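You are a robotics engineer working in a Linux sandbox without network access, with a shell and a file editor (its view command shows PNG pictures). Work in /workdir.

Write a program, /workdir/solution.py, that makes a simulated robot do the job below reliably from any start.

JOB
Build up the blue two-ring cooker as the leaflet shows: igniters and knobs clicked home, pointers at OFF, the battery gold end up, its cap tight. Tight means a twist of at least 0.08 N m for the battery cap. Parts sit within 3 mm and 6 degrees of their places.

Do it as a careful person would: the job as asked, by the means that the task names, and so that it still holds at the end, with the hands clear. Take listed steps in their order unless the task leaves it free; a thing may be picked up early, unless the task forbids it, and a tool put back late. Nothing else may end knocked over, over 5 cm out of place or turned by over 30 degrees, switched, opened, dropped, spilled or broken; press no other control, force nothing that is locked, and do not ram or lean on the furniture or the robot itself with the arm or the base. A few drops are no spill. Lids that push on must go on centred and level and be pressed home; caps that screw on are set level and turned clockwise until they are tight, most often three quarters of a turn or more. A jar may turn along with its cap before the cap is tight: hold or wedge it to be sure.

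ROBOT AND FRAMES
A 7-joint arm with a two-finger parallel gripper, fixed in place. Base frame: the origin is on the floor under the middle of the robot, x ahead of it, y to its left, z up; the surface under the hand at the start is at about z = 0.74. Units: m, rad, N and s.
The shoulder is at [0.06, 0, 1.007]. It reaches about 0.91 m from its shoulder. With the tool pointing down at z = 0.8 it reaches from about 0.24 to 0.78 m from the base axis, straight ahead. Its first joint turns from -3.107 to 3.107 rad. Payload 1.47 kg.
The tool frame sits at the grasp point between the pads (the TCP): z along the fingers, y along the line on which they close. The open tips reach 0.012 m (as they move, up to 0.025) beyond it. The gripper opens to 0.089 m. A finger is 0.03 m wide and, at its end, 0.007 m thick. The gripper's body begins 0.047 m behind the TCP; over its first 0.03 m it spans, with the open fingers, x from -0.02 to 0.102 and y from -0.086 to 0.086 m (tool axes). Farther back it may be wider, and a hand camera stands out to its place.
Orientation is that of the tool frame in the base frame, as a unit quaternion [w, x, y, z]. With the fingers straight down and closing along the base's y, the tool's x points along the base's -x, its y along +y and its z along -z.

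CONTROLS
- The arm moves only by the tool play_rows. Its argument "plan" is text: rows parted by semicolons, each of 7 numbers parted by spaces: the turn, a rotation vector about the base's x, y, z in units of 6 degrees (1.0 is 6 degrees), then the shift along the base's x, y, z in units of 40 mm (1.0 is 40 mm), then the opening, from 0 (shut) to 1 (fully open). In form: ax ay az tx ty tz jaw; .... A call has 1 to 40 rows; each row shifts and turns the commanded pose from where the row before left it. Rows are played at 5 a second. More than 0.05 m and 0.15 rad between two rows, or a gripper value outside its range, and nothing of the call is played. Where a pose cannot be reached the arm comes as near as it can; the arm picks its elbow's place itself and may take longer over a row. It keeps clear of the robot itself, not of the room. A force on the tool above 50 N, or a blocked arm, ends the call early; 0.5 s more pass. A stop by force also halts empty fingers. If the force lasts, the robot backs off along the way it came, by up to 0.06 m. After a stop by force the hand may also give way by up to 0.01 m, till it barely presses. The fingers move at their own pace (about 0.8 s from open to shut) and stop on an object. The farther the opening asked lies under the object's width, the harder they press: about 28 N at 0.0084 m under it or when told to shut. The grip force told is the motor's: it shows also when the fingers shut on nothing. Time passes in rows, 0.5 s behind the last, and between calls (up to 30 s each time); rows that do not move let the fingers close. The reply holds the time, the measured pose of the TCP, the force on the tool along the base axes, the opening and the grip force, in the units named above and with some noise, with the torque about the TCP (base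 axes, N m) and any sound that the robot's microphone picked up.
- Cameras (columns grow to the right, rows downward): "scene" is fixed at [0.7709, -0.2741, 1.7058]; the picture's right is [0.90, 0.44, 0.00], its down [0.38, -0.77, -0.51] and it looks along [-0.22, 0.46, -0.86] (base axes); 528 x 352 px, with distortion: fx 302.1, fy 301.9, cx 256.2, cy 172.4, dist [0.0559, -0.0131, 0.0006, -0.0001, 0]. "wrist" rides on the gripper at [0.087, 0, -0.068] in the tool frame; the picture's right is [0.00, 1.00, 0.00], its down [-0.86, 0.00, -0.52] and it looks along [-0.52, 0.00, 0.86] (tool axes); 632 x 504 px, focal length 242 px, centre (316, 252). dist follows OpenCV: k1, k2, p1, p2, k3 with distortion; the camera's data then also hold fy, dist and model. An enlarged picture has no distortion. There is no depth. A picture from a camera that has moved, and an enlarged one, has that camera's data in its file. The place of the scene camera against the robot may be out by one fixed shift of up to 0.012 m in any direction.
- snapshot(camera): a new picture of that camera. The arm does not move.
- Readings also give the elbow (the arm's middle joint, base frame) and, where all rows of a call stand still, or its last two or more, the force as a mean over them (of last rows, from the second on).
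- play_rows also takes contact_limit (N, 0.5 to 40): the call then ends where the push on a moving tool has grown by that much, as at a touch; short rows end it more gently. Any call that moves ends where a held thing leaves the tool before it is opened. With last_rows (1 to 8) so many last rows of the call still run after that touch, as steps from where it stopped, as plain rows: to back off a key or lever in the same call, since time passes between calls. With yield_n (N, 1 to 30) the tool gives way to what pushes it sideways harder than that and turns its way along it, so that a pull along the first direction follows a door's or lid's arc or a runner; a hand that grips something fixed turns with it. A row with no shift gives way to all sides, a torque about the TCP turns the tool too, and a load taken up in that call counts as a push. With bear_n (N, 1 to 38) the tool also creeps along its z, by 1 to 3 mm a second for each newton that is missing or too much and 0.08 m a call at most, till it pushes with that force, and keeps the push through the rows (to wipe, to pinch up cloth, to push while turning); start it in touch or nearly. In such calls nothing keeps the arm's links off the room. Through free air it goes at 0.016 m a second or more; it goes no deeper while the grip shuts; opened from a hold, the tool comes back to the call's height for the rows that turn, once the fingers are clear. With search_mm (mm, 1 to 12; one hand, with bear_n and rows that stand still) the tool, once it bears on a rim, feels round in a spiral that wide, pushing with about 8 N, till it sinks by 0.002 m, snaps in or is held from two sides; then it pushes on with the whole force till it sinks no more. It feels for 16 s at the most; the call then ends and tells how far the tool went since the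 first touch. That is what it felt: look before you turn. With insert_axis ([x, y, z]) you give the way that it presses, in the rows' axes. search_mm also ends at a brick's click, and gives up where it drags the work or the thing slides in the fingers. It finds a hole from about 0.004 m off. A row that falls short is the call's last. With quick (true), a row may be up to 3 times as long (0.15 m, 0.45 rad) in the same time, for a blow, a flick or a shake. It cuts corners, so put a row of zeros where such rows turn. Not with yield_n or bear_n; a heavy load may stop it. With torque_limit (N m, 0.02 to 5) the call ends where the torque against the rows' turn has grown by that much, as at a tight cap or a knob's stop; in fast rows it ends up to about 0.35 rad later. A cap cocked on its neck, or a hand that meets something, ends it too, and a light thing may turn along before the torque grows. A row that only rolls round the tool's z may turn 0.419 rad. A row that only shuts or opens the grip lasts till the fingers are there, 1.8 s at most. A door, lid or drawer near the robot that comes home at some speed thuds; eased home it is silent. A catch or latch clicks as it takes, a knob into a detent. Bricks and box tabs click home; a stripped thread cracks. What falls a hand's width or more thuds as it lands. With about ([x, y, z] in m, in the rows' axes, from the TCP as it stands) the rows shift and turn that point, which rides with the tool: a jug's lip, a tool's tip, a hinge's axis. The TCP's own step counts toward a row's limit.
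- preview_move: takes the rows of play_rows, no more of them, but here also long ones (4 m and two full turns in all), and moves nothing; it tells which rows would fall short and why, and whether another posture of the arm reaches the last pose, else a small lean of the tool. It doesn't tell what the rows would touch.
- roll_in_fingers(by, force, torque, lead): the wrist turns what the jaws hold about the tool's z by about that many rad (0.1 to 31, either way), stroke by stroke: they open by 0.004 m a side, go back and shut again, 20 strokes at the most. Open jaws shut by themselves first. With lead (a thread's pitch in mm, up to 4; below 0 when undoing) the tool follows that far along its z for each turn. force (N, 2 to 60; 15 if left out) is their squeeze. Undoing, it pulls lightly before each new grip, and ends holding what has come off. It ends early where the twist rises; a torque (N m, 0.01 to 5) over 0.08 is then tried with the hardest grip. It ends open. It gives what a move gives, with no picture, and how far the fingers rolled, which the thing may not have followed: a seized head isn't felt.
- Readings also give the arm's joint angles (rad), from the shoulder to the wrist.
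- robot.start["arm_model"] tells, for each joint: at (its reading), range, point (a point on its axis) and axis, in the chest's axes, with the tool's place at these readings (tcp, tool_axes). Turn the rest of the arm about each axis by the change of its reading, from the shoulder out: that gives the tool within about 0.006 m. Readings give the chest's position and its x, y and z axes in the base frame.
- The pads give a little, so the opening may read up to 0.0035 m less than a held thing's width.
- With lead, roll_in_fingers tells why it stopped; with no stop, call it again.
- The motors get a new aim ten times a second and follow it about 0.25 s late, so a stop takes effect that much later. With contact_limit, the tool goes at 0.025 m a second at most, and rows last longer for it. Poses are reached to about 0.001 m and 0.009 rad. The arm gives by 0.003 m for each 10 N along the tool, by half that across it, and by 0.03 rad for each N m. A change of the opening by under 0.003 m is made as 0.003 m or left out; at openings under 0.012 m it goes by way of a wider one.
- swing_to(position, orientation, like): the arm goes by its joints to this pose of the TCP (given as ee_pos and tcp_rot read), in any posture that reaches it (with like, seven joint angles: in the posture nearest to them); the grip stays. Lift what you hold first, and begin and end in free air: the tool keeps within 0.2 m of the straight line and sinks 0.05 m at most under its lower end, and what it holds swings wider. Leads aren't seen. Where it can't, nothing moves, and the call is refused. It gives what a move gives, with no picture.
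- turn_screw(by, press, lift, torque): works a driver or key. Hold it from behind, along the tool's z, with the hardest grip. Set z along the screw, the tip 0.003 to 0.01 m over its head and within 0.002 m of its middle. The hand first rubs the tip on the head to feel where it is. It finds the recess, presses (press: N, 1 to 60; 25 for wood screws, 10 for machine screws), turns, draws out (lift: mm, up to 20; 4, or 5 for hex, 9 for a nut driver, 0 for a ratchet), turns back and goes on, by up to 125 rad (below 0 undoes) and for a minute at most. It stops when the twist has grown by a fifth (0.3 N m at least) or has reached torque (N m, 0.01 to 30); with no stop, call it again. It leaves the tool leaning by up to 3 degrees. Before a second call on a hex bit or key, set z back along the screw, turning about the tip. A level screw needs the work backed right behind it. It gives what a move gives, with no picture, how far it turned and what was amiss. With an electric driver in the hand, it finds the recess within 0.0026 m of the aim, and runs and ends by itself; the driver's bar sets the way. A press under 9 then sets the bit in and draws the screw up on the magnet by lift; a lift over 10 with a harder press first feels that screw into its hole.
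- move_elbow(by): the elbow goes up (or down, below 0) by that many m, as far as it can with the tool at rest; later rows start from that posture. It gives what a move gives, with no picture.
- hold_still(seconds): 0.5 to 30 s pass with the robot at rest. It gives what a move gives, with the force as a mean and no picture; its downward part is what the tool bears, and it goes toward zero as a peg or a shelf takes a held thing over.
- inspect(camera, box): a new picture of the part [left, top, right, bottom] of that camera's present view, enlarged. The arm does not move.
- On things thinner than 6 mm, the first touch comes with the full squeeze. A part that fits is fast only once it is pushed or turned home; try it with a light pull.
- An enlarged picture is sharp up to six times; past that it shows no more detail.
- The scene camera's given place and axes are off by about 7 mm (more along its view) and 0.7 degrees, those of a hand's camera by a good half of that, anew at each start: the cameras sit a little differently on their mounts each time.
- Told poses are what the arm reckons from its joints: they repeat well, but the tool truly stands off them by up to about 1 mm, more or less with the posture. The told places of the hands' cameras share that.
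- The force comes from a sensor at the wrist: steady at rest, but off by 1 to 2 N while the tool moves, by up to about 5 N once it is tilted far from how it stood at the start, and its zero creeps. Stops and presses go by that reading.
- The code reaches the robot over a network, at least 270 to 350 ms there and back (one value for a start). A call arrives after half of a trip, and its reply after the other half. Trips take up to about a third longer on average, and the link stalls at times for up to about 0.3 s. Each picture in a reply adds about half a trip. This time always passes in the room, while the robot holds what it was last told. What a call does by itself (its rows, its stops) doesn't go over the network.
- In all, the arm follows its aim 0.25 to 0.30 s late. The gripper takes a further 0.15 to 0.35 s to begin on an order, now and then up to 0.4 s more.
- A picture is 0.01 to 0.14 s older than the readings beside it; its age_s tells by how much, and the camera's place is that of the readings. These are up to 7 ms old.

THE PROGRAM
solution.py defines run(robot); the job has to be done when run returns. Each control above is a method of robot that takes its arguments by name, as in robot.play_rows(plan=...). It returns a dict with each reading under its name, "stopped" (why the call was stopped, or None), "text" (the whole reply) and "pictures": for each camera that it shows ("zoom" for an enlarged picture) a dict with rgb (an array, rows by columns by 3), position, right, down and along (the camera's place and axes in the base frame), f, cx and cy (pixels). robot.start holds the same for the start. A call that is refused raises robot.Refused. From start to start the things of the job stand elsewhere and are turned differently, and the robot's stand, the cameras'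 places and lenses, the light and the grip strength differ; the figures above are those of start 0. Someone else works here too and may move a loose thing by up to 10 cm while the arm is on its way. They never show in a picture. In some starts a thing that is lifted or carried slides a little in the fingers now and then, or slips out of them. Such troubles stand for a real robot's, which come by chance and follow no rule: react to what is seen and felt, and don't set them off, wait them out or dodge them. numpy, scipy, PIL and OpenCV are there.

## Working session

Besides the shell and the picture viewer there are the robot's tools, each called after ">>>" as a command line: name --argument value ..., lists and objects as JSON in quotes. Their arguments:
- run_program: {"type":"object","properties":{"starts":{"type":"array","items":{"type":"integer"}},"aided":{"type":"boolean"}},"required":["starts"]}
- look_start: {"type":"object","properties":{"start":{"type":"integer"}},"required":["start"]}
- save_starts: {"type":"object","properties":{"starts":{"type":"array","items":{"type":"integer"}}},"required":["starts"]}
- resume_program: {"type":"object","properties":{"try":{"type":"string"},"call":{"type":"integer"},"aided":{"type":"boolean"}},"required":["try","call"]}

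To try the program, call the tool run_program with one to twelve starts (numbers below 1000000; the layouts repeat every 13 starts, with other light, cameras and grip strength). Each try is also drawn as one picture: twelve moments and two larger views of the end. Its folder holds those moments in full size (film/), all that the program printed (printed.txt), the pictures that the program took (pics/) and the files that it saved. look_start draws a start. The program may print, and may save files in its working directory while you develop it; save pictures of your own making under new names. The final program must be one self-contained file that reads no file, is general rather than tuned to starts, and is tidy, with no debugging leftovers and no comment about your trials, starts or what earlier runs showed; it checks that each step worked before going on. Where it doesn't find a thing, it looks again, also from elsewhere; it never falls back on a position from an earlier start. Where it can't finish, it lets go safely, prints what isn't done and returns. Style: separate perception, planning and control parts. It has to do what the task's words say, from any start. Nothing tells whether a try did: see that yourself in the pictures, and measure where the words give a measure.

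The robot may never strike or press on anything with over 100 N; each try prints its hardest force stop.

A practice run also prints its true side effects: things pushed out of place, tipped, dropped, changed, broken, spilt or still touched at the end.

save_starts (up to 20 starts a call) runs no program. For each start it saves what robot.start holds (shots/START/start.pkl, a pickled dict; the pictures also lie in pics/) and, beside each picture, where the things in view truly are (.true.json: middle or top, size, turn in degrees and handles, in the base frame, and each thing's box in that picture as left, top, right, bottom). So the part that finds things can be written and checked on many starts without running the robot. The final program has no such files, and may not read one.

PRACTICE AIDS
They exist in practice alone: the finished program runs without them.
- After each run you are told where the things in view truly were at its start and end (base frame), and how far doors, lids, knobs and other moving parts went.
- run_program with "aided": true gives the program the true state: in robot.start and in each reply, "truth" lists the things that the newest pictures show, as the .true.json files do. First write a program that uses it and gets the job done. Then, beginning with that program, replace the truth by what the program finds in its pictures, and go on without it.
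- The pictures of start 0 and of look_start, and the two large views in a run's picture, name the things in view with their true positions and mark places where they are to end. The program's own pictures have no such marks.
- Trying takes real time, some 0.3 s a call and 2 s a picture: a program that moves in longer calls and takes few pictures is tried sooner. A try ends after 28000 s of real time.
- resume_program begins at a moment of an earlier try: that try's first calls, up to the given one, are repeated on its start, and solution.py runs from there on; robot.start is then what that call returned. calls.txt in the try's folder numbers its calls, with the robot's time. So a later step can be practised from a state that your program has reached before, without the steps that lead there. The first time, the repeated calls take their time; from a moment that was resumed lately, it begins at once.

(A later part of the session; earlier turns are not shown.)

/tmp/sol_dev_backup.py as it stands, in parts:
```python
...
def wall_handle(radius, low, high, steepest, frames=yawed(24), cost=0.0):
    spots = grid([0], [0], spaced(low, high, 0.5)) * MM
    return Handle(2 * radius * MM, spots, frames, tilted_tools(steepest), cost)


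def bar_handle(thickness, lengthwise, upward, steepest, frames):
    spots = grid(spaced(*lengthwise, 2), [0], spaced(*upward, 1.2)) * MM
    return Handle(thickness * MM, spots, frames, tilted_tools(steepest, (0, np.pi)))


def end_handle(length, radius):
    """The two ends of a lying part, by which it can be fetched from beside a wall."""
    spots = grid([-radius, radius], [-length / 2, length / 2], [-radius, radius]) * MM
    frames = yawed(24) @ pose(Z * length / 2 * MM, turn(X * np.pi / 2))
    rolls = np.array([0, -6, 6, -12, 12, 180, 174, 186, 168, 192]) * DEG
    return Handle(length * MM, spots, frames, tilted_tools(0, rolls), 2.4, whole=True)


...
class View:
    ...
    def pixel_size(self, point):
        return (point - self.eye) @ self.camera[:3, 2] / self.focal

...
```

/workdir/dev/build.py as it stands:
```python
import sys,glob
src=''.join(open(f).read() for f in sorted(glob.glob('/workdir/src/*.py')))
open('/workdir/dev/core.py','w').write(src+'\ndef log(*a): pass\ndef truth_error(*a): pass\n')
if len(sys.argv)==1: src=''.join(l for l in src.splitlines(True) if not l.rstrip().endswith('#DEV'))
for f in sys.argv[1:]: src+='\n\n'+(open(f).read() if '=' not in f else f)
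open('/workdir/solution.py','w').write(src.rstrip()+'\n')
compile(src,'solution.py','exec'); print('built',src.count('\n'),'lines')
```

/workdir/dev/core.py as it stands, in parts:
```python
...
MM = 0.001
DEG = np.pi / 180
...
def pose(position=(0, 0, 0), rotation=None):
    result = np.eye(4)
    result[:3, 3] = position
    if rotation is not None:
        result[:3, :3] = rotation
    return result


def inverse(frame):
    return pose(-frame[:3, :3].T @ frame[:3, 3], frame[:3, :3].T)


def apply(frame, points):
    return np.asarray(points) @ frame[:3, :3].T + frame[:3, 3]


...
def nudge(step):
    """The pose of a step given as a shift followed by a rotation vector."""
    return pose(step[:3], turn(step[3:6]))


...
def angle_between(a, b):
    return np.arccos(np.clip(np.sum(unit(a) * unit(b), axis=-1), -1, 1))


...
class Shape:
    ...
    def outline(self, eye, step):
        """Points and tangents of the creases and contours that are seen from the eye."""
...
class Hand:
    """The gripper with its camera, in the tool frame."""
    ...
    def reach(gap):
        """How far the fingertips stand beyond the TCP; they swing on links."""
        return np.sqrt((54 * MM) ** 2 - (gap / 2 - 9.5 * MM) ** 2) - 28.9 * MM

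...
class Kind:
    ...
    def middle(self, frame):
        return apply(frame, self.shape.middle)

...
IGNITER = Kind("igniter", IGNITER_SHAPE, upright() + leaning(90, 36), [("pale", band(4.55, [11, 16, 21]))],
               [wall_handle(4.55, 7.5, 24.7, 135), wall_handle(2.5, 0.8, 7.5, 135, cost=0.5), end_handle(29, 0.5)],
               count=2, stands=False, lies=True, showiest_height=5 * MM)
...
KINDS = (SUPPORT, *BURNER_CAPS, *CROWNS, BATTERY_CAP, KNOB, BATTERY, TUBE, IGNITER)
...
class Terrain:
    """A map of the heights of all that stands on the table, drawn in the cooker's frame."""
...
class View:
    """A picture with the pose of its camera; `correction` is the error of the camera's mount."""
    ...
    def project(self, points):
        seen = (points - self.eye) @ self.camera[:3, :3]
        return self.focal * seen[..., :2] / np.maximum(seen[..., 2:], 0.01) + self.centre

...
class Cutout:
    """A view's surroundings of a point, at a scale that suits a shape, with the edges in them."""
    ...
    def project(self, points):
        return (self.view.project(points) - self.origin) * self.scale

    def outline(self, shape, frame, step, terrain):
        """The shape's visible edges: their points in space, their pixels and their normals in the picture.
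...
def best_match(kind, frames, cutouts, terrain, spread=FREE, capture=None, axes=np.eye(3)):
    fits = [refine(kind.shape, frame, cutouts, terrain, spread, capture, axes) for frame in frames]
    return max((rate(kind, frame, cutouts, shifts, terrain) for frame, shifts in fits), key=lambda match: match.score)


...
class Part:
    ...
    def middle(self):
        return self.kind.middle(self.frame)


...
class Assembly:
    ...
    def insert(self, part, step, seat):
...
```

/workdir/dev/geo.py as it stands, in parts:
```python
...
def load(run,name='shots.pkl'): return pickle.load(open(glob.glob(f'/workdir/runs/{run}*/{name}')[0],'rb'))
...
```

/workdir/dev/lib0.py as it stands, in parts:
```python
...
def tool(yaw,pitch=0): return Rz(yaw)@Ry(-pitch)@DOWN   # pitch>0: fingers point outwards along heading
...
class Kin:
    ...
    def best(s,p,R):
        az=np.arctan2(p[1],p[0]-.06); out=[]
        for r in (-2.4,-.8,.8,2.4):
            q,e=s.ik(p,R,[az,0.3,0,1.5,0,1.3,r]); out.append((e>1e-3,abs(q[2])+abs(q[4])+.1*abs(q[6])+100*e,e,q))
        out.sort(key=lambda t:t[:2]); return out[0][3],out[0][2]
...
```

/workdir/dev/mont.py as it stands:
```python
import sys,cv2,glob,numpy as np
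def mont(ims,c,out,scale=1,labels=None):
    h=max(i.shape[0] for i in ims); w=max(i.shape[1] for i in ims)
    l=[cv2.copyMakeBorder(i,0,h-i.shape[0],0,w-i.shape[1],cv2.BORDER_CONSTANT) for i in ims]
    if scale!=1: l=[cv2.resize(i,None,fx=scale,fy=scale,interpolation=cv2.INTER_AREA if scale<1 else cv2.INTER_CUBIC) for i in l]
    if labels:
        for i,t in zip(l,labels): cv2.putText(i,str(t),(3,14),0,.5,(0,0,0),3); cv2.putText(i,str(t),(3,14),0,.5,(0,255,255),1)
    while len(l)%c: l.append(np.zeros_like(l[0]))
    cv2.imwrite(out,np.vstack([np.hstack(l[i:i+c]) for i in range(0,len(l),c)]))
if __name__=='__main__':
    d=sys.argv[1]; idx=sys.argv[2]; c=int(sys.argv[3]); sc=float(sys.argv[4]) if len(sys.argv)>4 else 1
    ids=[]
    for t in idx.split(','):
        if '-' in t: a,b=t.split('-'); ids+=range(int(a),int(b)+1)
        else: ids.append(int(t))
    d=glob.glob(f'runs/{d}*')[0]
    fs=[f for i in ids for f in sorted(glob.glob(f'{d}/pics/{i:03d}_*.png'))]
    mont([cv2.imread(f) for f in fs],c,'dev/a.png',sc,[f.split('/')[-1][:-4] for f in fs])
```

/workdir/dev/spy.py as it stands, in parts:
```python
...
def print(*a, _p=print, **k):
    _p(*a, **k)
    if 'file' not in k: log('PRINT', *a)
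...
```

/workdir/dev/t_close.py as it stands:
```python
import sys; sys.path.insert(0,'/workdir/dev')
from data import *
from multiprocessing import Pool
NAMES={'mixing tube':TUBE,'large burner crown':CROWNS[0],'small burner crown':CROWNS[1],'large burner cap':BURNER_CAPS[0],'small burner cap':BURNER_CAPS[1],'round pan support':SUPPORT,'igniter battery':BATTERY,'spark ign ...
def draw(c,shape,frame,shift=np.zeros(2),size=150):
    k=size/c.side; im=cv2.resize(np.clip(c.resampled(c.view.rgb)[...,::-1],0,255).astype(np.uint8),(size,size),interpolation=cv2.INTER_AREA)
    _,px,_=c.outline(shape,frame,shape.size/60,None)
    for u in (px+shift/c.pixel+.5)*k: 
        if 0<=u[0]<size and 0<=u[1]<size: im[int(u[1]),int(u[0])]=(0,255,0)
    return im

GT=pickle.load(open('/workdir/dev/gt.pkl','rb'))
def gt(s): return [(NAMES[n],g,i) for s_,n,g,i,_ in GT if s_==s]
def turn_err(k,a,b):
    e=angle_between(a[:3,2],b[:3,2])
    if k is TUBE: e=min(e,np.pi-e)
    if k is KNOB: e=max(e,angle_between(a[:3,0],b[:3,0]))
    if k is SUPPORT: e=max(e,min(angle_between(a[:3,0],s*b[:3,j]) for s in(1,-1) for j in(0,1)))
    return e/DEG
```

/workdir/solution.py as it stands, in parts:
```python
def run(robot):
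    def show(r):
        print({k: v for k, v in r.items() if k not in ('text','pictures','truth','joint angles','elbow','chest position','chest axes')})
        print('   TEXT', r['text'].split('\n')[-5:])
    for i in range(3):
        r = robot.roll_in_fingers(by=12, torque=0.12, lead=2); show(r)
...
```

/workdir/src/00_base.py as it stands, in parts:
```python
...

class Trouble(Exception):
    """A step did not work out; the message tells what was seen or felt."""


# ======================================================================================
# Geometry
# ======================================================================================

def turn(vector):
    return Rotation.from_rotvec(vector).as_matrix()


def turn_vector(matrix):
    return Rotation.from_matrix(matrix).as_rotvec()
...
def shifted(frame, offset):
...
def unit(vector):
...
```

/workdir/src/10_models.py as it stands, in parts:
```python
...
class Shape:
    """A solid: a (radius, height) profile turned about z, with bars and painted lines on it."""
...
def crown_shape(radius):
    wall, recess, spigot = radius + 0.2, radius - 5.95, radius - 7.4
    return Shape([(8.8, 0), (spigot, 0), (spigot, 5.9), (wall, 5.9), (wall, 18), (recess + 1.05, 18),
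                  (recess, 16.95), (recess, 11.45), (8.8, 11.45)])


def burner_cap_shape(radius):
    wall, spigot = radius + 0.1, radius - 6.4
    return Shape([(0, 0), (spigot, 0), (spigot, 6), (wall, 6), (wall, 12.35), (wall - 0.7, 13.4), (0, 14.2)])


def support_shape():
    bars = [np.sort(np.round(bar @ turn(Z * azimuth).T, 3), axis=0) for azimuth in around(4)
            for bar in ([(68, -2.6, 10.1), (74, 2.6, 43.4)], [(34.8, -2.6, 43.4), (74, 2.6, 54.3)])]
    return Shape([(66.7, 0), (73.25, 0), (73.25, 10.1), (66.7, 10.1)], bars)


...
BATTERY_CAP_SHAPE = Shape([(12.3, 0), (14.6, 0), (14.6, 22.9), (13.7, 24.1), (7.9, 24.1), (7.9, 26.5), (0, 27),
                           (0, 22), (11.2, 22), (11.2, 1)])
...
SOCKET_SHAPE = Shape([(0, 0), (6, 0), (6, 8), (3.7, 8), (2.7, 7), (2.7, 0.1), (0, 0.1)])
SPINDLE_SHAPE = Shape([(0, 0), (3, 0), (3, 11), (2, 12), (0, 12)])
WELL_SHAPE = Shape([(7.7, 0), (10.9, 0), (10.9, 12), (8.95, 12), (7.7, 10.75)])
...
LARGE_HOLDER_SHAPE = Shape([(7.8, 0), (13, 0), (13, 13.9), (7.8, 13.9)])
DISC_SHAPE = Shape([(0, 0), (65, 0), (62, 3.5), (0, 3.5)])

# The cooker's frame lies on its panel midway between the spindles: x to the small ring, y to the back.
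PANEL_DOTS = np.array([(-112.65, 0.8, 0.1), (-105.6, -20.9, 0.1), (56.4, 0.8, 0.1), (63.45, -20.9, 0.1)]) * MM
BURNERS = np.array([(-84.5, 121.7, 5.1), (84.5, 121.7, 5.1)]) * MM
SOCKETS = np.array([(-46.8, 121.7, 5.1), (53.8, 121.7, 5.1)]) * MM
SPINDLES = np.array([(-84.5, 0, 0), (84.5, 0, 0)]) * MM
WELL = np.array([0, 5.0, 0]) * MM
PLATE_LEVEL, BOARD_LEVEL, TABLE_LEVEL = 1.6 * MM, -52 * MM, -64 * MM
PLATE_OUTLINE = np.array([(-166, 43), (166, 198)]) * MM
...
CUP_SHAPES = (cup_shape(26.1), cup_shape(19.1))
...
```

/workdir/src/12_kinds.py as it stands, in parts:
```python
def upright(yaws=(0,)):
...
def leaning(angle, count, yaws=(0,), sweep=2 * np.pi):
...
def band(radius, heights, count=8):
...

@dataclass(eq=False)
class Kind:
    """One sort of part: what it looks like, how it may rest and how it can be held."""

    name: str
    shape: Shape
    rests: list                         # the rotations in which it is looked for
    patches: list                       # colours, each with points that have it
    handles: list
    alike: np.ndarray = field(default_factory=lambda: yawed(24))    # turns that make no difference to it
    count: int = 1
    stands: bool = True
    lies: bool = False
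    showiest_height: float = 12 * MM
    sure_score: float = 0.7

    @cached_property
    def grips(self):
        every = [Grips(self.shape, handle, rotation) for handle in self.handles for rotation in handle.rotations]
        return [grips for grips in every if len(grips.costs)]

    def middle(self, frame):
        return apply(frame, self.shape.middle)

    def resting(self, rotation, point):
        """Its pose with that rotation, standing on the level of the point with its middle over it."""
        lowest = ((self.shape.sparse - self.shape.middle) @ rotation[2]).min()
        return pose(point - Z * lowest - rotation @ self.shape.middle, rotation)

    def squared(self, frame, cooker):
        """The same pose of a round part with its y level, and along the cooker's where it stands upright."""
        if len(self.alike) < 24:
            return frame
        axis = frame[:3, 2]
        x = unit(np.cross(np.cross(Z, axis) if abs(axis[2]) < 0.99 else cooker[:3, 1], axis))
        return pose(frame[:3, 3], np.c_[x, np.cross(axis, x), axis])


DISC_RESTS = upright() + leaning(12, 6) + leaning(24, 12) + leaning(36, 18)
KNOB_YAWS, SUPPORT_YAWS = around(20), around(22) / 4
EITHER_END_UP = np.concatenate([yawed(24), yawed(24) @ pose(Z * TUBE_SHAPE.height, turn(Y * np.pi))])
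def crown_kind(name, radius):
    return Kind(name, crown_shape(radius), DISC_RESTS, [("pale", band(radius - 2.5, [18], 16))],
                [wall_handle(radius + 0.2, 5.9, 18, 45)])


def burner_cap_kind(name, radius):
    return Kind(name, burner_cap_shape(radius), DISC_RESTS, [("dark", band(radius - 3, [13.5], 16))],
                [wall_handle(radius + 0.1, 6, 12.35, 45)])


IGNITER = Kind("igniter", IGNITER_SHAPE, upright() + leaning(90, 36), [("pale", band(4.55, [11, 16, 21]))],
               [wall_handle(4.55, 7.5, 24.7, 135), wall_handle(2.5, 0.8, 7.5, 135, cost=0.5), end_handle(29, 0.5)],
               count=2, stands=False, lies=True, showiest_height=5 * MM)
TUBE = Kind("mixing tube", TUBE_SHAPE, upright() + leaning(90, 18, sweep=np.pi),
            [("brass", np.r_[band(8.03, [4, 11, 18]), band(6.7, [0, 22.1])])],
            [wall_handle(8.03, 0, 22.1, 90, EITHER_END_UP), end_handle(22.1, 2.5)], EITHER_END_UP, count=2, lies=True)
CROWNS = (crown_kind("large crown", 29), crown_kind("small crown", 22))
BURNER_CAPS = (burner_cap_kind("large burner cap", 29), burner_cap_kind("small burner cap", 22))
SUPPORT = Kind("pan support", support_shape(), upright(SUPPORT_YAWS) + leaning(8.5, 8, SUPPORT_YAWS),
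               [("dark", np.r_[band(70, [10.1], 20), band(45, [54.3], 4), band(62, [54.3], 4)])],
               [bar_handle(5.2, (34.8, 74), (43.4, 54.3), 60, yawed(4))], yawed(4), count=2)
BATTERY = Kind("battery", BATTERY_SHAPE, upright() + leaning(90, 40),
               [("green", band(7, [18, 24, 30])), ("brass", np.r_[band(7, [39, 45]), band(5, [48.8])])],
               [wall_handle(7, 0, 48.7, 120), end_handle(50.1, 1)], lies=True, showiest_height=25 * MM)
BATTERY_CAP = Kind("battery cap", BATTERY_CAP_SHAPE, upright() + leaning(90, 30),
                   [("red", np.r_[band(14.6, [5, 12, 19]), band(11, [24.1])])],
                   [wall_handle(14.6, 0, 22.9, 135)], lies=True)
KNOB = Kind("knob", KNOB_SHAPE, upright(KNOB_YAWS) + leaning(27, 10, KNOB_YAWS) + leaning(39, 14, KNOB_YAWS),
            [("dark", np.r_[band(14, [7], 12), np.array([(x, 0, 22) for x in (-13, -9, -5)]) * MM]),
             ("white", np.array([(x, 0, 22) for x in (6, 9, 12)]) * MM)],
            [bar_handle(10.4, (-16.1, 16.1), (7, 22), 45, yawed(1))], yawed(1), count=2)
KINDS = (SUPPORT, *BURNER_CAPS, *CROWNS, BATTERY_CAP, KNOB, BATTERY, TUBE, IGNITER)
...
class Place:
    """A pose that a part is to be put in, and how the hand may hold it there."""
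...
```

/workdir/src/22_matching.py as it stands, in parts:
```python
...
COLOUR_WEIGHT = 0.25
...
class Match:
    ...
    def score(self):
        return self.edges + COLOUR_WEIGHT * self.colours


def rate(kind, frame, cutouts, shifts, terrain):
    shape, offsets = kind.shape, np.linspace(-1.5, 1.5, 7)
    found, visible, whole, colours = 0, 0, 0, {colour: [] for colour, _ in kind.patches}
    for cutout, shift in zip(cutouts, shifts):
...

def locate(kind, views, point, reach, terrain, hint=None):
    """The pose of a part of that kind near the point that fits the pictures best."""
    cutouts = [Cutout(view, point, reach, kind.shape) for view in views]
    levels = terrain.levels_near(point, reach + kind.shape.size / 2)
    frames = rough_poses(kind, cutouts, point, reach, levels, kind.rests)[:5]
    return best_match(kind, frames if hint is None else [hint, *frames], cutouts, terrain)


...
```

```bash
cd /workdir; cat dev/t10.py | head -60; cat dev/data.py; ls runs/012_start3/pics | head -5; grep -m2 " inspect " runs/012_start3/replies.txt | cut -c1-400; grep -h "seated?" runs/012_start[45]/log.txt | cut -c1-200
```

```text
from t_close import *
ims=[];L=[]
for s in range(13):
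    D=data(s); C=D['cooker']; G=gt(s); T=Terrain(C,[(k.shape,g) for k,g,_ in G])
    for k,g,i in G:
        if k is IGNITER:
            c=T._cells(apply(inverse(C),k.middle(g))); h=T._widened[0][c[0]-60:c[0]+60,c[1]-60:c[1]+60].T[::-1]
            im=cv2.applyColorMap(np.uint8(np.clip((h+.066)/.07,0,1)*255),cv2.COLORMAP_TURBO); a=(inverse(C)@g)[:3,2]
            cv2.line(im,(60,60),(int(60+20*a[0]),int(60-20*a[1])),(255,255,255)); ims.append(im); L.append(s)
mont(ims,9,'/workdir/dev/a.png',1.3,L)
import sys,time,pickle,glob; sys.path.insert(0,'/workdir/dev')
from core import *
from mont import mont
np.set_printoptions(precision=2,suppress=True,linewidth=170)
def data(s):
    return pickle.load(open(f'/workdir/runs/{"009" if s==0 else "010"}_start{s}/data.pkl','rb')) if s<13 else pickle.load(open(glob.glob(f'/workdir/runs/*_start{s}/data.pkl')[0],'rb'))
def views(D,tag): return [View(p['pic'],D['correction'],D['mount']) for p in D['pics'] if p['tag']==tag]
def closeups(D,i): return views(D,f"{i}:{D['parts'][i]['name']}")
def bgr(v): return np.ascontiguousarray(v.rgb[...,::-1])
000_scene.json
000_scene.png
000_wrist.json
000_wrist.png
005_zoom.json
4 inspect {'camera': 'wrist', 'box': [126, 0, 506, 304]} 1 1.66 times; it has an f, cx and cy of its own
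8 inspect {'camera': 'wrist', 'box': [141, 41, 485, 315]} 1 1.84 times; it has an f, cx and cy of its own
[103] seated? e 0.70 [ 0.5 -0.1 -0.4] tilt 0.3 <est-true [ 1.1  0.  -0.1] tilt 0/0> <est-true [0.6 0.1 0.4] tilt 0/0>
[144] seated? e 0.74 [ 0.7 -0.6  2.3] tilt 0.5 <est-true [ 1.4 -0.5  0.1] tilt 0/0> <est-true [ 0.6  0.1 -2.2] tilt 0/0>
[205] seated? e 0.21 [3.9 1.5 7.3] tilt 7.1 <est-true [-2.9 -2.3  0.7] tilt 7/35> <est-true [-6.8 -3.8 -6.7] tilt 0/35>
[257] seated? e 0.36 [ 0.5 -0.3  6.4] tilt 5.7 <est-true [ 1.5 -0.4  6.8] tilt 6/0> <est-true [ 1.  -0.1  0.3] tilt 0/0>
[126] seated? e 0.69 [0.5 0.  0.3] tilt 0.3 <est-true [ 0.8 -0.5  0.7] tilt 0/0> <est-true [ 0.3 -0.6  0.4] tilt 0/0>
[210] seated? e 0.75 [-0.4  0.1  2.8] tilt 0.5 <est-true [-0.1 -0.5  0.7] tilt 1/0> <est-true [ 0.3 -0.6 -2.1] tilt 0/0>
[259] seated? e 0.67 [ 0.  -0.4  0.2] tilt 0.5 <est-true [ 0.1 -0.7  0.6] tilt 0/0> <est-true [ 0.1 -0.3  0.4] tilt 0/0>
[316] seated? e 0.66 [-0.5  0.4 -0.1] tilt 0.9 <est-true [-0.  -0.5  0.3] tilt 1/0> <est-true [ 0.4 -0.9  0.4] tilt 0/0>
```

```bash
cd /workdir; cat > dev/kept.py <<'EOF'
import sys,time,pickle,glob,os; sys.path.insert(0,'/workdir/dev')
from core import *
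from mont import mont
np.set_printoptions(precision=1,suppress=True,linewidth=190)
class Run:
    def __init__(s,d):
        s.d=d; s.pics,s.kept=pickle.load(open(d+'/pics.pkl','rb'))
        s.st=pickle.load(open(sorted(glob.glob(d+'/state*.pkl'),key=os.path.getmtime)[-1],'rb'))
        files=[f for f in sorted(glob.glob(d+'/pics/*.png'),key=lambda f:int(os.path.basename(f).split('_')[0])) if not os.path.basename(f).startswith('000_')]
        s.file=dict(zip(sorted(s.pics)[::-1],files[::-1]))
    def view(s,n):
        p=s.pics[n]; rgb=cv2.imread(s.file[n])[...,::-1].copy()
        return View(dict(p['pic'],rgb=rgb),s.st['correction'],s.st['mount'],p['gap'])
    def terrain(s,k,skip=None):
        return Terrain(s.st['cooker'],[(KINDS[i].shape,f) for i,f,h in k['parts'] if not h and f is not None and (skip is None or np.linalg.norm(f[:3,3]-skip[:3,3])>.004 or i!=k['kind'])])
    def err(s,n,kind,frame):
        names={'large crown': 'large burner crown', 'small crown': 'small burner crown', 'pan support': 'round pan support', 'battery': 'igniter battery', 'igniter': 'spark igniter', 'knob': 'control knob'}
        near=[t for t in s.pics[n]['truth'] or [] if t['name']==names.get(kind.name,kind.name)]
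        if not near: return ''
        m=apply(frame,Z*12.85*MM) if kind is IGNITER else kind.middle(frame); t=min(near,key=lambda t:np.linalg.norm(t['centre']-m))
        return f"{(m-t['centre'])*1000} t{angle_between(frame[:3,2],Z)/DEG:.0f}/{t.get('tilt')}"
def draw(view,shape,frame,im=None,col=(0,255,0)):
    if im is None: im=np.ascontiguousarray(view.rgb[...,::-1])
    p,_=shape.outline(apply(inverse(frame),view.eye),shape.size/90)
    for q in view.project(apply(frame,p)): cv2.circle(im,(int(round(q[0])),int(round(q[1]))),1,col,-1)
    return im
EOF
cat > dev/h1.py <<'EOF'
from kept import *
ims=[];L=[]
for d in sorted(glob.glob('/workdir/runs/01[12]_*')):
    R=Run(d)
    for k in R.kept:
        if k['tag']!='hold': continue
        kind=KINDS[k['kind']]; view=R.view(k['n']); frame=k['frame']; T=R.terrain(k); axes=view.tool[:3,:3]
        cut=Cutout(view,kind.middle(frame),12*MM,kind.shape)
        t0=time.time()
        a=best_match(kind,[frame],[cut],T,np.array([1.5*MM,.5*MM,1.5*MM,.01,.02,.01]),axes=axes)
        pivot=pose(apply(view.tool,Z*(Hand.reach(k['width'])-6*MM)),axes)
        H=[pivot@nudge(np.r_[0,0,dz*MM,0,t*DEG,0])@inverse(pivot)@frame for t in (0,-4,4,-9,9) for dz in (0,3)]
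        b=best_match(kind,H,[cut],T,np.array([3*MM,.7*MM,3*MM,.015,.06,.015]),axes=axes)
        print(d[-8:],k['n'],kind.name[:14].ljust(14),'a %.2f'%a.edges,R.err(k['n'],kind,a.frame),' b %.2f'%b.edges,R.err(k['n'],kind,b.frame),'%.1fs'%(time.time()-t0))
        if a.edges<.45: ims.append(draw(view,kind.shape,b.frame)); L.append(k['n'])
mont(ims,3,'/workdir/dev/a.png',.6,L)
EOF
python3 dev/build.py dev/spy.py >/dev/null; cd dev; python3 h1.py
```

```text
Traceback (most recent call last):
  File "/workdir/dev/h1.py", line 4, in <module>
    R=Run(d)
  File "/workdir/dev/kept.py", line 7, in __init__
    s.d=d; s.pics,s.kept=pickle.load(open(d+'/pics.pkl','rb'))
           ^^^^^^^^^^^^^
ValueError: too many values to unpack (expected 2)
```

```bash
cd /workdir/dev; sed -i 's/01\[12\]_/012_/' h1.py; python3 h1.py
```

```text
2_start1 73 mixing tube    a 0.70 [0.4 0.3 1.2] t1/0  b 0.70 [0.4 0.3 1.1] t1/0 0.3s
2_start1 223 mixing tube    a 0.74 [1.4 0.2 0.9] t0/0  b 0.74 [1.4 0.2 0.9] t1/0 0.3s
2_start1 259 large crown    a 0.55 [ 0.4 -0.3  1.5] t0/0  b 0.55 [ 0.4 -0.3  1.5] t0/0 0.6s
2_start1 298 small crown    a 0.56 [1.5 0.2 0.8] t1/0  b 0.56 [1.4 0.2 0.8] t1/0 0.5s
2_start1 340 large burner c a 0.64 [0.9 0.2 1.1] t1/0  b 0.64 [1.  0.3 1.2] t1/0 0.4s
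2_start1 377 small burner c a 0.66 [0.7 0.8 1.6] t1/1  b 0.66 [0.6 0.8 1.7] t1/1 0.4s
2_start1 411 pan support    a 0.61 [ 0.  -0.4  1.1] t0/0  b 0.61 [ 0.  -0.4  1.1] t0/0 0.9s
2_start1 452 pan support    a 0.63 [0.9 0.4 1.4] t0/0  b 0.63 [0.9 0.4 1.4] t0/0 0.9s
2_start3 87 mixing tube    a 0.82 [ 0.  -0.4 -0.2] t179/1  b 0.82 [-0.  -0.4 -0.2] t179/1 0.3s
2_start3 112 mixing tube    a 0.73 [-0.6 -0.6  0.2] t180/1  b 0.73 [-0.6 -0.6  0.2] t180/1 0.3s
2_start3 155 mixing tube    a 0.82 [-0.6 -0.  -0.2] t180/180  b 0.82 [-0.7 -0.  -0.2] t180/180 0.3s
2_start3 180 mixing tube    a 0.70 [0.8 0.5 0.7] t1/180  b 0.70 [0.8 0.5 0.8] t1/180 0.3s
2_start3 223 large crown    a 0.54 [-0.3  0.3  1.4] t0/0  b 0.54 [-0.3  0.4  1.3] t0/0 0.6s
2_start3 259 small crown    a 0.57 [-0.3 -0.1  1.2] t1/1  b 0.57 [-0.3 -0.1  1.1] t1/1 0.5s
2_start3 300 large burner c a 0.65 [0.7 1.  0.5] t0/0  b 0.65 [0.8 1.  0.4] t0/0 0.4s
2_start3 331 small burner c a 0.69 [ 0.8 -0.4  0.8] t1/0  b 0.69 [ 0.9 -0.4  0.8] t1/0 0.4s
2_start3 362 pan support    a 0.63 [-0.2 -0.4  1.4] t0/0  b 0.63 [-0.2 -0.4  1.4] t0/0 1.0s
2_start3 486 pan support    a 0.24 [-0.2 -3.5  3.6] t1/4  b 0.56 [-0.3 -0.2  1.3] t4/4 0.9s
2_start4 85 battery        a 0.66 [ 1.2 -0.   0.4] t2/2  b 0.66 [ 1.  -0.   0.1] t2/2 0.2s
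2_start4 122 battery cap    a 0.53 [1.  0.3 0.1] t1/1  b 0.53 [1.  0.3 0.1] t2/1 0.4s
2_start4 163 knob           a 0.62 [ 0.9  0.2 -0.4] t1/1  b 0.65 [ 0.8  0.2 -0.4] t3/1 0.4s
2_start4 224 knob           a 0.64 [ 0.8 -0.3  0.1] t1/1  b 0.64 [ 0.7 -0.3 -0.1] t0/1 0.4s
2_start5 85 battery        a 0.77 [ 0.6 -2.1 -0.1] t90/91  b 0.77 [ 0.6 -2.1 -0.1] t90/91 0.2s
2_start5 109 battery        a 0.84 [ 1.4 -1.7  0.3] t0/1  b 0.84 [ 1.6 -1.8  0.2] t0/1 0.2s
2_start5 146 battery cap    a 0.75 [-1.1 -0.1  1.1] t91/91  b 0.75 [-1.1 -0.1  1.1] t91/91 0.4s
2_start5 170 battery cap    a 0.62 [-0.4 -0.1 -0.7] t0/1  b 0.63 [ 1.  -2.8 -5.7] t7/1 0.4s
2_start5 194 battery cap    a 0.57 [ 0.  -0.9  0.2] t1/0  b 0.57 [ 0.1 -0.9  0.3] t0/0 0.4s
2_start5 230 knob           a 0.67 [-0.6 -0.7  0. ] t0/0  b 0.68 [-0.9 -1.  -0.7] t1/0 0.4s
2_start5 278 knob           a 0.59 [-0.8 -1.2  0.9] t2/2  b 0.62 [-0.8 -1.2  0.8] t2/2 0.4s
2_start6 97 battery        a 0.66 [0.8 0.  1. ] t89/89  b 0.66 [ 0.6 -0.1  1.4] t88/89 0.2s
2_start6 121 battery        a 0.79 [ 0.2 -0.5  1.5] t2/2  b 0.79 [-0.2  1.1  0.8] t3/2 0.2s
2_start6 157 battery cap    a 0.60 [1.4 0.7 0.5] t0/1  b 0.60 [1.4 0.8 0.5] t0/1 0.4s
2_start6 199 knob           a 0.64 [ 0.6 -0.8  1.2] t1/0  b 0.64 [ 0.8 -0.7  1.2] t1/0 0.4s
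2_start6 251 knob           a 0.65 [-0.2 -0.2  0.2] t1/1  b 0.65 [-0.1 -0.2  0.2] t2/1 0.4s
2_start9 116 mixing tube    a 0.60 [ 0.2 -1.6  1.9] t0/1  b 0.60 [ 0.2 -1.6  1.8] t0/1 0.3s
2_start9 157 mixing tube    a 0.80 [ 0.3 -1.8  0.9] t180/1  b 0.81 [ 0.3 -1.8  0.9] t180/1 0.3s
2_start9 181 mixing tube    a 0.75 [ 0.7 -0.9  2.3] t0/0  b 0.75 [ 0.7 -0.9  2.3] t0/0 0.3s
2_start9 222 large crown    a 0.58 [ 0.1 -1.1  1.8] t0/1  b 0.59 [ 0.  -1.1  1.7] t0/1 0.5s
2_start9 263 small crown    a 0.55 [ 0.2 -0.1  1.1] t0/0  b 0.55 [0.2 0.  1. ] t0/0 0.5s
2_start9 300 large burner c a 0.67 [ 0.5 -0.4  1.8] t1/1  b 0.67 [ 0.5 -0.4  1.8] t1/1 0.4s
2_start9 338 small burner c a 0.69 [ 0.8 -1.1  2.2] t1/1  b 0.69 [ 0.8 -1.1  2.2] t1/1 0.4s
2_start9 378 pan support    a 0.30 [-0.4 -4.5  7.6] t1/4  b 0.61 [-0.2 -1.   1.7] t4/4 1.0s
2_start9 419 pan support    a 0.63 [ 1.1 -1.2  2.5] t0/0  b 0.63 [ 1.1 -1.2  2.5] t0/0 1.0s
```

```bash
cd /workdir; python3 - <<'EOF'
import re
def sub(f, a, b, n=1):
    s=open(f).read(); assert s.count(a)>=1, (f,a); open(f,'w').write(s.replace(a,b) if n==0 else s.replace(a,b,n))
f='src/00_base.py'
sub(f,'''class Trouble(Exception):
    """A step did not work out; the message tells what was seen or felt."""
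''','''class Trouble(Exception):
    """A move did not work out and may be tried anew; the message tells what was seen or felt."""


class Slipped(Trouble):
    """The held part has left the fingers."""


class Stuck(Exception):
    """The job can't go on."""
''')
f='src/10_models.py'
sub(f,'[(-112.65, 0.8, 0.1), (-105.6, -20.9, 0.1), (56.4, 0.8, 0.1), (63.45, -20.9, 0.1)]','[(-112.1, 0.8, 0.1), (-105.1, -20.75, 0.1), (55.9, 0.8, 0.1), (62.9, -20.75, 0.1)]')
sub(f,'[(-84.5, 121.7, 5.1), (84.5, 121.7, 5.1)]','[(-84, 121, 5.1), (84, 121, 5.1)]')
sub(f,'[(-46.8, 121.7, 5.1), (53.8, 121.7, 5.1)]','[(-46.6, 121, 5.1), (53.5, 121, 5.1)]')
sub(f,'[(-84.5, 0, 0), (84.5, 0, 0)]','[(-84, 0, 0), (84, 0, 0)]')
sub(f,'PLATE_LEVEL, BOARD_LEVEL, TABLE_LEVEL = 1.6 * MM','PLATE_LEVEL, BOARD_LEVEL, TABLE_LEVEL = 1 * MM')
sub(f,'DISC_SHAPE = Shape([(0, 0), (65, 0), (62, 3.5), (0, 3.5)])','DISC_SHAPE = Shape([(0, 0), (65, 0), (62, 4.1), (0, 4.1)])')
sub(f,'wall, recess, spigot = radius + 0.2, radius - 5.95, radius - 7.4','wall, recess, spigot = radius, radius - 6, radius - 7.4')
sub(f,'wall, spigot = radius + 0.1, radius - 6.4','wall, spigot = radius, radius - 6.4')
sub(f,'[(68, -2.6, 10.1), (74, 2.6, 43.4)], [(34.8, -2.6, 43.4), (74, 2.6, 54.3)]','[(67.7, -2.6, 10), (73.7, 2.6, 43.2)], [(34.6, -2.6, 43.2), (73.7, 2.6, 54.1)]')
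sub(f,'[(66.7, 0), (73.25, 0), (73.25, 10.1), (66.7, 10.1)]','[(66.4, 0), (73, 0), (73, 10), (66.4, 10)]')
f='src/12_kinds.py'
sub(f,'wall_handle(radius + 0.2, 5.9','wall_handle(radius, 5.9')
sub(f,'wall_handle(radius + 0.1, 6,','wall_handle(radius, 6,')
sub(f,'band(70, [10.1], 20), band(45, [54.3], 4), band(62, [54.3], 4)','band(70, [10], 20), band(45, [54.1], 4), band(62, [54.1], 4)')
sub(f,'bar_handle(5.2, (34.8, 74), (43.4, 54.3), 60','bar_handle(6, (34.6, 73.7), (43.2, 54.1), 60')
sub(f,'bar_handle(10.4, (-16.1','bar_handle(12, (-16.1')
sub(f,'end_handle(29, 0.5)','end_handle(25.7, 0.5)')
sub(f,'"battery cap", BATTERY_CAP_SHAPE, upright() + leaning(90, 30)','"battery cap", BATTERY_CAP_SHAPE, upright() + leaning(90, 30) + leaning(180, 1)')
s=open(f).read()
s=s[:s.index('@dataclass(eq=False)\nclass Step:')]+'''@dataclass(eq=False)
class Step:
    """One line of the leaflet: a part, its seat in the cooker's frame, and what takes it there."""

    name: str
    kind: Kind
    seat: Place
    fixture: tuple                      # the shape that takes the part, and its place
    depth: float                        # the part's way from its first touch of the fixture to its seat
    fastening: str = ""                 # "click" or "thread"
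    proud: float = 0.0                  # how far it stands above its seat until it is fastened
    covers: "Step" = None               # the step whose part it hides

    def misfit(self, frame):
        """How far a part, in the cooker's frame, is beside and above the seat, and by what angle it is turned."""
        offset = self.kind.middle(frame) - self.kind.middle(self.seat.frame)
        angles = angle_between((frame @ self.kind.alike)[:, :3, 2], Z)
        if len(self.kind.alike) < 24:
            angles = np.maximum(angles, angle_between((frame @ self.kind.alike)[:, :3, 0], self.seat.frame[:3, 0]))
        return np.hypot(*offset[:2]), offset[2], angles.min()


def leaflet_steps():
    def seat(position, slack, slant, yaw=0, on_axis=False):
        return Place(pose(position, turn(Z * yaw * DEG)), slack * MM, slant * DEG, on_axis)

    sides = ("left", "right")
    crown_rise, cap_rise = Z * 6.1 * MM, Z * 18.1 * MM
    igniters = [Step(f"{side} igniter", IGNITER, seat(at + Z * 0.5 * MM, 2, 50), (SOCKET_SHAPE, at), 7.5 * MM,
                     "click", MM) for side, at in zip(sides, SOCKETS)]
    tubes = [Step(f"{side} mixing tube", TUBE, seat(at, 2, 30), (cup, at), 8 * MM)
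             for side, cup, at in zip(sides, CUP_SHAPES, BURNERS)]
    crowns = [Step(kind.name, kind, seat(at + crown_rise, 0, 45), (cup, at), 16 * MM, covers=tube)
              for kind, cup, at, tube in zip(CROWNS, CUP_SHAPES, BURNERS, tubes)]
    caps = [Step(kind.name, kind, seat(at + cap_rise, 2, 45), (crown.kind.shape, at + crown_rise), 6 * MM, covers=crown)
            for kind, at, crown in zip(BURNER_CAPS, BURNERS, crowns)]
    supports = [Step(f"{side} pan support", SUPPORT, seat(np.r_[at[:2], PLATE_LEVEL], 0, 60, 45),
                     (cap.kind.shape, at + cap_rise), 4 * MM) for side, at, cap in zip(sides, BURNERS, caps)]
    battery = Step("battery", BATTERY, seat(WELL - Z * 24 * MM, 12, 45), (WELL_SHAPE, WELL), 36 * MM)
    battery_cap = Step("battery cap", BATTERY_CAP, seat(WELL + Z * 6.2 * MM, 0, 3, on_axis=True), (WELL_SHAPE, WELL),
                       5.8 * MM, "thread", 3.8 * MM, covers=battery)
    knobs = [Step(f"{side} knob", KNOB, seat(at + Z * 0.8 * MM, 0, 30, 90), (SPINDLE_SHAPE, at), 11.2 * MM,
                  "click", 1.3 * MM) for side, at in zip(sides, SPINDLES)]
    return [*igniters, *tubes, *crowns, *caps, *supports, battery, battery_cap, *knobs]
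'''
open(f,'w').write(s)
f='src/22_matching.py'
sub(f,'''def locate(kind, views, point, reach, terrain, hint=None):
    """The pose of a part of that kind near the point that fits the pictures best."""''','''def locate(kind, views, point, reach, terrain, hints=()):
    """The pose of a part of that kind, near the point or one of the hinted poses, that fits the pictures best."""''')
sub(f,"return best_match(kind, frames if hint is None else [hint, *frames], cutouts, terrain)",'''return best_match(kind, [*hints, *frames], cutouts, terrain)


def locate_held(kind, frame, view, terrain):
    """The pose of a part that is expected at `frame` in the fingers, where it may have slid or tipped."""
    axes = view.tool[:3, :3]
    cutouts = [Cutout(view, kind.middle(frame), 12 * MM, kind.shape)]
    firm = best_match(kind, [frame], cutouts, terrain, np.r_[np.array([1.5, 0.5, 1.5]) * MM, 0.01, 0.02, 0.01], axes=axes)
    pinch = view.tool @ pose(Z * (Hand.reach(view.gap) - 6 * MM))
    frames = [pinch @ pose(Z * slide * MM, turn(Y * tip * DEG)) @ inverse(pinch) @ frame
              for tip in (0, -4, 4, -9, 9, -16, 16) for slide in (0, 3, 7)]
    loose = best_match(kind, frames, cutouts, terrain, np.r_[np.array([3, 0.7, 3]) * MM, 0.015, 0.06, 0.015], axes=axes)
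    return loose if loose.edges > firm.edges + 0.06 else firm''')
sub(f,'''        return self.edges + COLOUR_WEIGHT * self.colours
''','''        return self.edges + COLOUR_WEIGHT * self.colours

    @property
    def convincing(self):
        return self.edges > 0.44 and self.colours > 0.25
''')
EOF
cat > src/40_control.py <<'EOF'
# ======================================================================================
# Control: the arm
# ======================================================================================

class Arm:
    """Moves the tool along poses, works the gripper and takes pictures."""

    ROW_SHIFT, ROW_TURN, ROWS_PER_CALL = 0.04, 6 * DEG, 40
    GIVE = np.array([0.2, 0.2, 0.3]) * MM  # by which the arm gives for each newton

    def __init__(self, robot):
        self.robot = robot
        self.jaw = 1.0
        self.clicks = 0
        self._read(robot.start)
        self.idle_force = self.force
        self.lens = View(robot.start["pictures"]["wrist"])
        self.told_mount = inverse(self.tool) @ self.lens.told
        self.mount_errors = [np.zeros(6)]
        self.correction = np.eye(4)

    @property
    def mount(self):
        return self.told_mount @ self.correction

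    @property
    def push(self):
        return self.force - self.idle_force

    def _read(self, reply):
        """Takes over the readings of a reply; gives why the call was stopped, or None."""
        self.reply = reply  #DEV
        self.tool = pose(reply["ee_pos"], Rotation.from_quat(np.roll(reply["tcp_rot"], -1)).as_matrix())
        self.joints = np.array(reply["joint angles"])
        self.force = np.array(reply["ft_force"])
        self.gap = reply["finger_gap"]
        self.clicks += any(sound in str(reply.get("heard")) for sound in ("snap", "click"))
        if "left the tool" in str(reply.get("stopped")):
            raise Slipped("it slipped out of the fingers")
        return reply.get("stopped")

    def _rows(self, path, stride):
        rows, last = [], self.tool
        for frame in path:
            shift, twist = frame[:3, 3] - last[:3, 3], turn_vector(frame[:3, :3] @ last[:3, :3].T)
            count = int(max(np.linalg.norm(shift) / stride, np.linalg.norm(twist) / 0.13)) + 1
            if np.linalg.norm(shift) + np.linalg.norm(twist) > 1e-5:
                rows += [np.r_[twist / self.ROW_TURN, shift / self.ROW_SHIFT] / count] * count
            last = frame
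        return rows

    def _plan(self, rows):
        return "; ".join(" ".join(f"{value:.5f}" for value in (*row, self.jaw)) for row in rows)

    def follow(self, path, stride=0.04, rest=0, **options):
        """Plays the poses, then `rest` rows that stand still; gives why it was stopped, or None."""
        rows = self._rows(path, stride) + [np.zeros(6)] * rest
        for first in range(0, len(rows), self.ROWS_PER_CALL):
            stop = self._read(self.robot.play_rows(plan=self._plan(rows[first:first + self.ROWS_PER_CALL]), **options))
            if stop:
                return stop
        return None

    def rise(self, height, stride=8 * MM):
        self.follow([shifted(self.tool, Z * height)], stride)

    def step(self, shift, rows=1):
        """Shifts the pose that the arm is told to hold, whatever it gives under a load, and lets it come to rest."""
        plan = self._plan([np.r_[0, 0, 0, shift / self.ROW_SHIFT / rows]] * rows + [np.zeros(6)] * 2)
        return self._read(self.robot.play_rows(plan=plan))

    def creep(self, goal, limit=3.0):
        """Goes straight to the pose, the last stretch slowly; tells whether it ended at a touch."""
        way = goal[:3, 3] - self.tool[:3, 3]
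        if np.linalg.norm(way) > 12 * MM:
            if self.follow([shifted(goal, -8 * MM * unit(way))], 5 * MM, rest=1, contact_limit=limit + 1):
                return True
        return self.follow([goal], 1.3 * MM, rest=1, contact_limit=limit) is not None

    def settle(self, goal):
        """Brings the tool as close to a pose in free air as it gets."""
        for _ in range(3):
            if self.miss(goal) > 0.55 * MM:
                self.follow([goal], 5 * MM, rest=2)

    def open_to(self, gap):
        self.jaw = min(1.0, gap / Hand.OPEN)
        self.follow([], rest=2)

    def tare(self):
        """Takes the present reading as that of a tool which touches nothing."""
        self.follow([], rest=2)
        self.idle_force = self.force

    def push_down(self, force, way):
        """Presses straight down with up to that force, till it has sunk by `way` or hears a click, and eases off."""
        start, clicks, told = self.tool[:3, 3], self.clicks, np.zeros(3)
        for _ in range(30):
            left = way - (start[2] - self.tool[2, 3])
            if self.push[2] > force - 1.5 or left < 0.3 * MM or self.clicks > clicks:
                break
            down = np.clip(min((force - self.push[2]) * self.GIVE[2], left), 0.7 * MM, 2.5 * MM)
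            shift = np.r_[np.clip((self.GIVE * self.push)[:2], -1.5 * MM, 1.5 * MM), -down]
            told += shift
            if self.step(shift):
                return
        log('   pushed', self.push, round((start[2] - self.tool[2, 3]) * 1000, 1))  #DEV
        if np.linalg.norm(self.push) > 2.0:
            self.step(self.tool[:3, 3] - start - told, 3)

    def feel_in(self, force, width):
        """Bears down and feels round in a spiral till the held part sinks, and eases off."""
        stop = self.follow([], rest=2, bear_n=force, search_mm=width / MM, insert_axis=[0, 0, -1])
        log('   felt', stop, self.push, self.reply['text'].split('\n')[-2:])  #DEV
        for _ in range(3):
            if np.linalg.norm(self.push) > 2.0:
                self.step(self.GIVE * self.push)

    def roll(self, angle, torque, pitch):
        """Turns the held part along its thread; gives how far the fingers rolled and whether the torque was reached."""
        reply = self.robot.roll_in_fingers(by=angle, torque=torque, lead=np.sign(angle) * pitch / MM)
        stop = self._read(reply)
        log('   rolled', reply.get("fingers rolled"), stop, self.gap)  #DEV
        return abs(reply.get("fingers rolled", 0.0)), "torque asked" in str(stop)

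    def can_follow(self, path):
        """Asks the robot whether it would reach every pose."""
        step = len(path) // self.ROWS_PER_CALL + 1
        frames = [self.tool, *path[::-1][::step][::-1]]
        rows = [np.r_[turn_vector(b[:3, :3] @ a[:3, :3].T) / self.ROW_TURN, (b[:3, 3] - a[:3, 3]) / self.ROW_SHIFT]
                for a, b in zip(frames, frames[1:])]
        try:
            return "every row is in reach" in self.robot.preview_move(plan=self._plan(rows))["text"]
        except self.robot.Refused:
            return False

    def swing(self, goal, joints):
        """Goes to the pose by the joints; False where the robot finds no way."""
        quaternion = np.roll(Rotation.from_matrix(goal[:3, :3]).as_quat(), 1)
        try:
            self._read(self.robot.swing_to(position=goal[:3, 3].tolist(), orientation=quaternion.tolist(),
                                           like=joints.tolist()))
        except self.robot.Refused:
            return False
        return True

    def miss(self, goal):
        """How far the tool is from a pose, with a degree counted as a millimetre."""
        twist = turn_vector(goal[:3, :3] @ self.tool[:3, :3].T)
        return max(np.linalg.norm(goal[:3, 3] - self.tool[:3, 3]), np.linalg.norm(twist) / DEG * MM)

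    def snapshot(self):
        return View(self.robot.snapshot(camera="wrist")["pictures"]["wrist"], self.correction)

    def close_up(self, point, width):
        """An enlarged picture from the hand's camera that is about that wide at the point."""
        self.lens.camera = self.tool @ self.mount
        half = np.clip(width / 2 / self.lens.pixel_size(point) / self.lens.size[0], 1 / 12, 1 / 2) * self.lens.size
        middle = np.clip(self.lens.project(point), half, self.lens.size - half)
        box = [int(round(value)) for value in (*(middle - half), *(middle + half))]
        picture = self.robot.inspect(camera="wrist", box=box)["pictures"]["zoom"]
        return View(picture, self.correction, self.told_mount, self.gap)


EOF
python3 - <<'EOF'
import sys; sys.path.insert(0,'/workdir/dev')
from kept import *
for d in sorted(glob.glob('/workdir/runs/012_*'))[:6]:
    R=Run(d); M=np.array([inverse(p['tool'])@R.view(n).told for n,p in R.pics.items() if 'dist' not in p['pic'] or 1][:60])
    first=R.st['mount']; rv=turn_vector(first[:3,:3].T@M[:,:3,:3])/DEG
    print(d[-7:],first[:3,3]*1000,np.median(M[:,:3,3],0)*1000,M[:,:3,3].std(0)*1000,np.round(np.median(rv,0),2),np.round(rv.std(0),2), np.median(M[:6,:3,3],0)*1000)
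EOF
```

```text
_start1 [ 85.9   0.  -67.9] [ 86.7   0.1 -68.2] [0.5 0.6 0.3] [ 0.1 -0.  -0. ] [0.1 0.1 0.1] [ 86.9   0.2 -68.1]
_start3 [ 86.1  -0.1 -68. ] [ 86.6   0.  -68. ] [0.4 0.5 0.3] [-0. -0. -0.] [0.1 0.1 0.1] [ 86.4  -0.  -68.1]
_start4 [ 86.   -0.3 -68.2] [ 86.7   0.1 -68.1] [0.4 0.5 0.2] [0.1 0.  0.1] [0.1 0.1 0.1] [ 86.6   0.2 -68.2]
_start5 [ 87.   -0.2 -67.9] [ 86.5   0.  -68. ] [0.4 0.4 0.3] [-0.  -0.  -0.1] [0.1 0.1 0.1] [ 86.5  -0.1 -68.1]
_start6 [ 86.4  -0.1 -68. ] [ 86.7  -0.1 -68. ] [0.5 0.4 0.3] [-0.   0.1 -0. ] [0.1 0.1 0. ] [ 86.7   0.2 -68. ]
_start9 [ 86.3  -0.3 -68. ] [ 86.8   0.2 -68.1] [0.4 0.5 0.3] [-0.1  0.2  0.1] [0.1 0.1 0.1] [ 86.7   0.3 -68.2]
```

```bash
cd /workdir; python3 - <<'EOF'
import sys,re,ast; sys.path.insert(0,'/workdir/dev')
from kept import *
np.set_printoptions(precision=2)
A=[];B=[];C=[]
for d in sorted(glob.glob('/workdir/runs/012_*'))[:6]:
    R=Run(d); rep={int(l.split()[0]):l for l in open(d+'/replies.txt')}
    def tool(n):
        l=rep[n]; p=ast.literal_eval(re.search(r'ee_pos: (\[.*?\])',l)[1]); q=ast.literal_eval(re.search(r'tcp_rot: (\[.*?\])',l)[1])
        return pose(p,Rotation.from_quat(np.roll(q,-1)).as_matrix())
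    for n,p in R.pics.items():
        if n+1 in rep and re.match(r'\d+ play_rows \{\} 2 ',rep[n+1]):
            told=R.view(n).told
            A.append((inverse(p['tool'])@told)[:3,3]); B.append((inverse(tool(n+1))@told)[:3,3]); C.append(tool(n+1)[:3,3]-p['tool'][:3,3])
for X_ in (A,B,C): print(len(X_),np.mean(X_,0)*1000,np.std(X_,0)*1000)
EOF
```

```text
54 [ 86.63   0.06 -68.07] [0.45 0.42 0.26]
54 [ 86.61   0.07 -68.05] [0.44 0.39 0.23]
54 [-0.01  0.01  0.04] [0.11 0.1  0.13]
```

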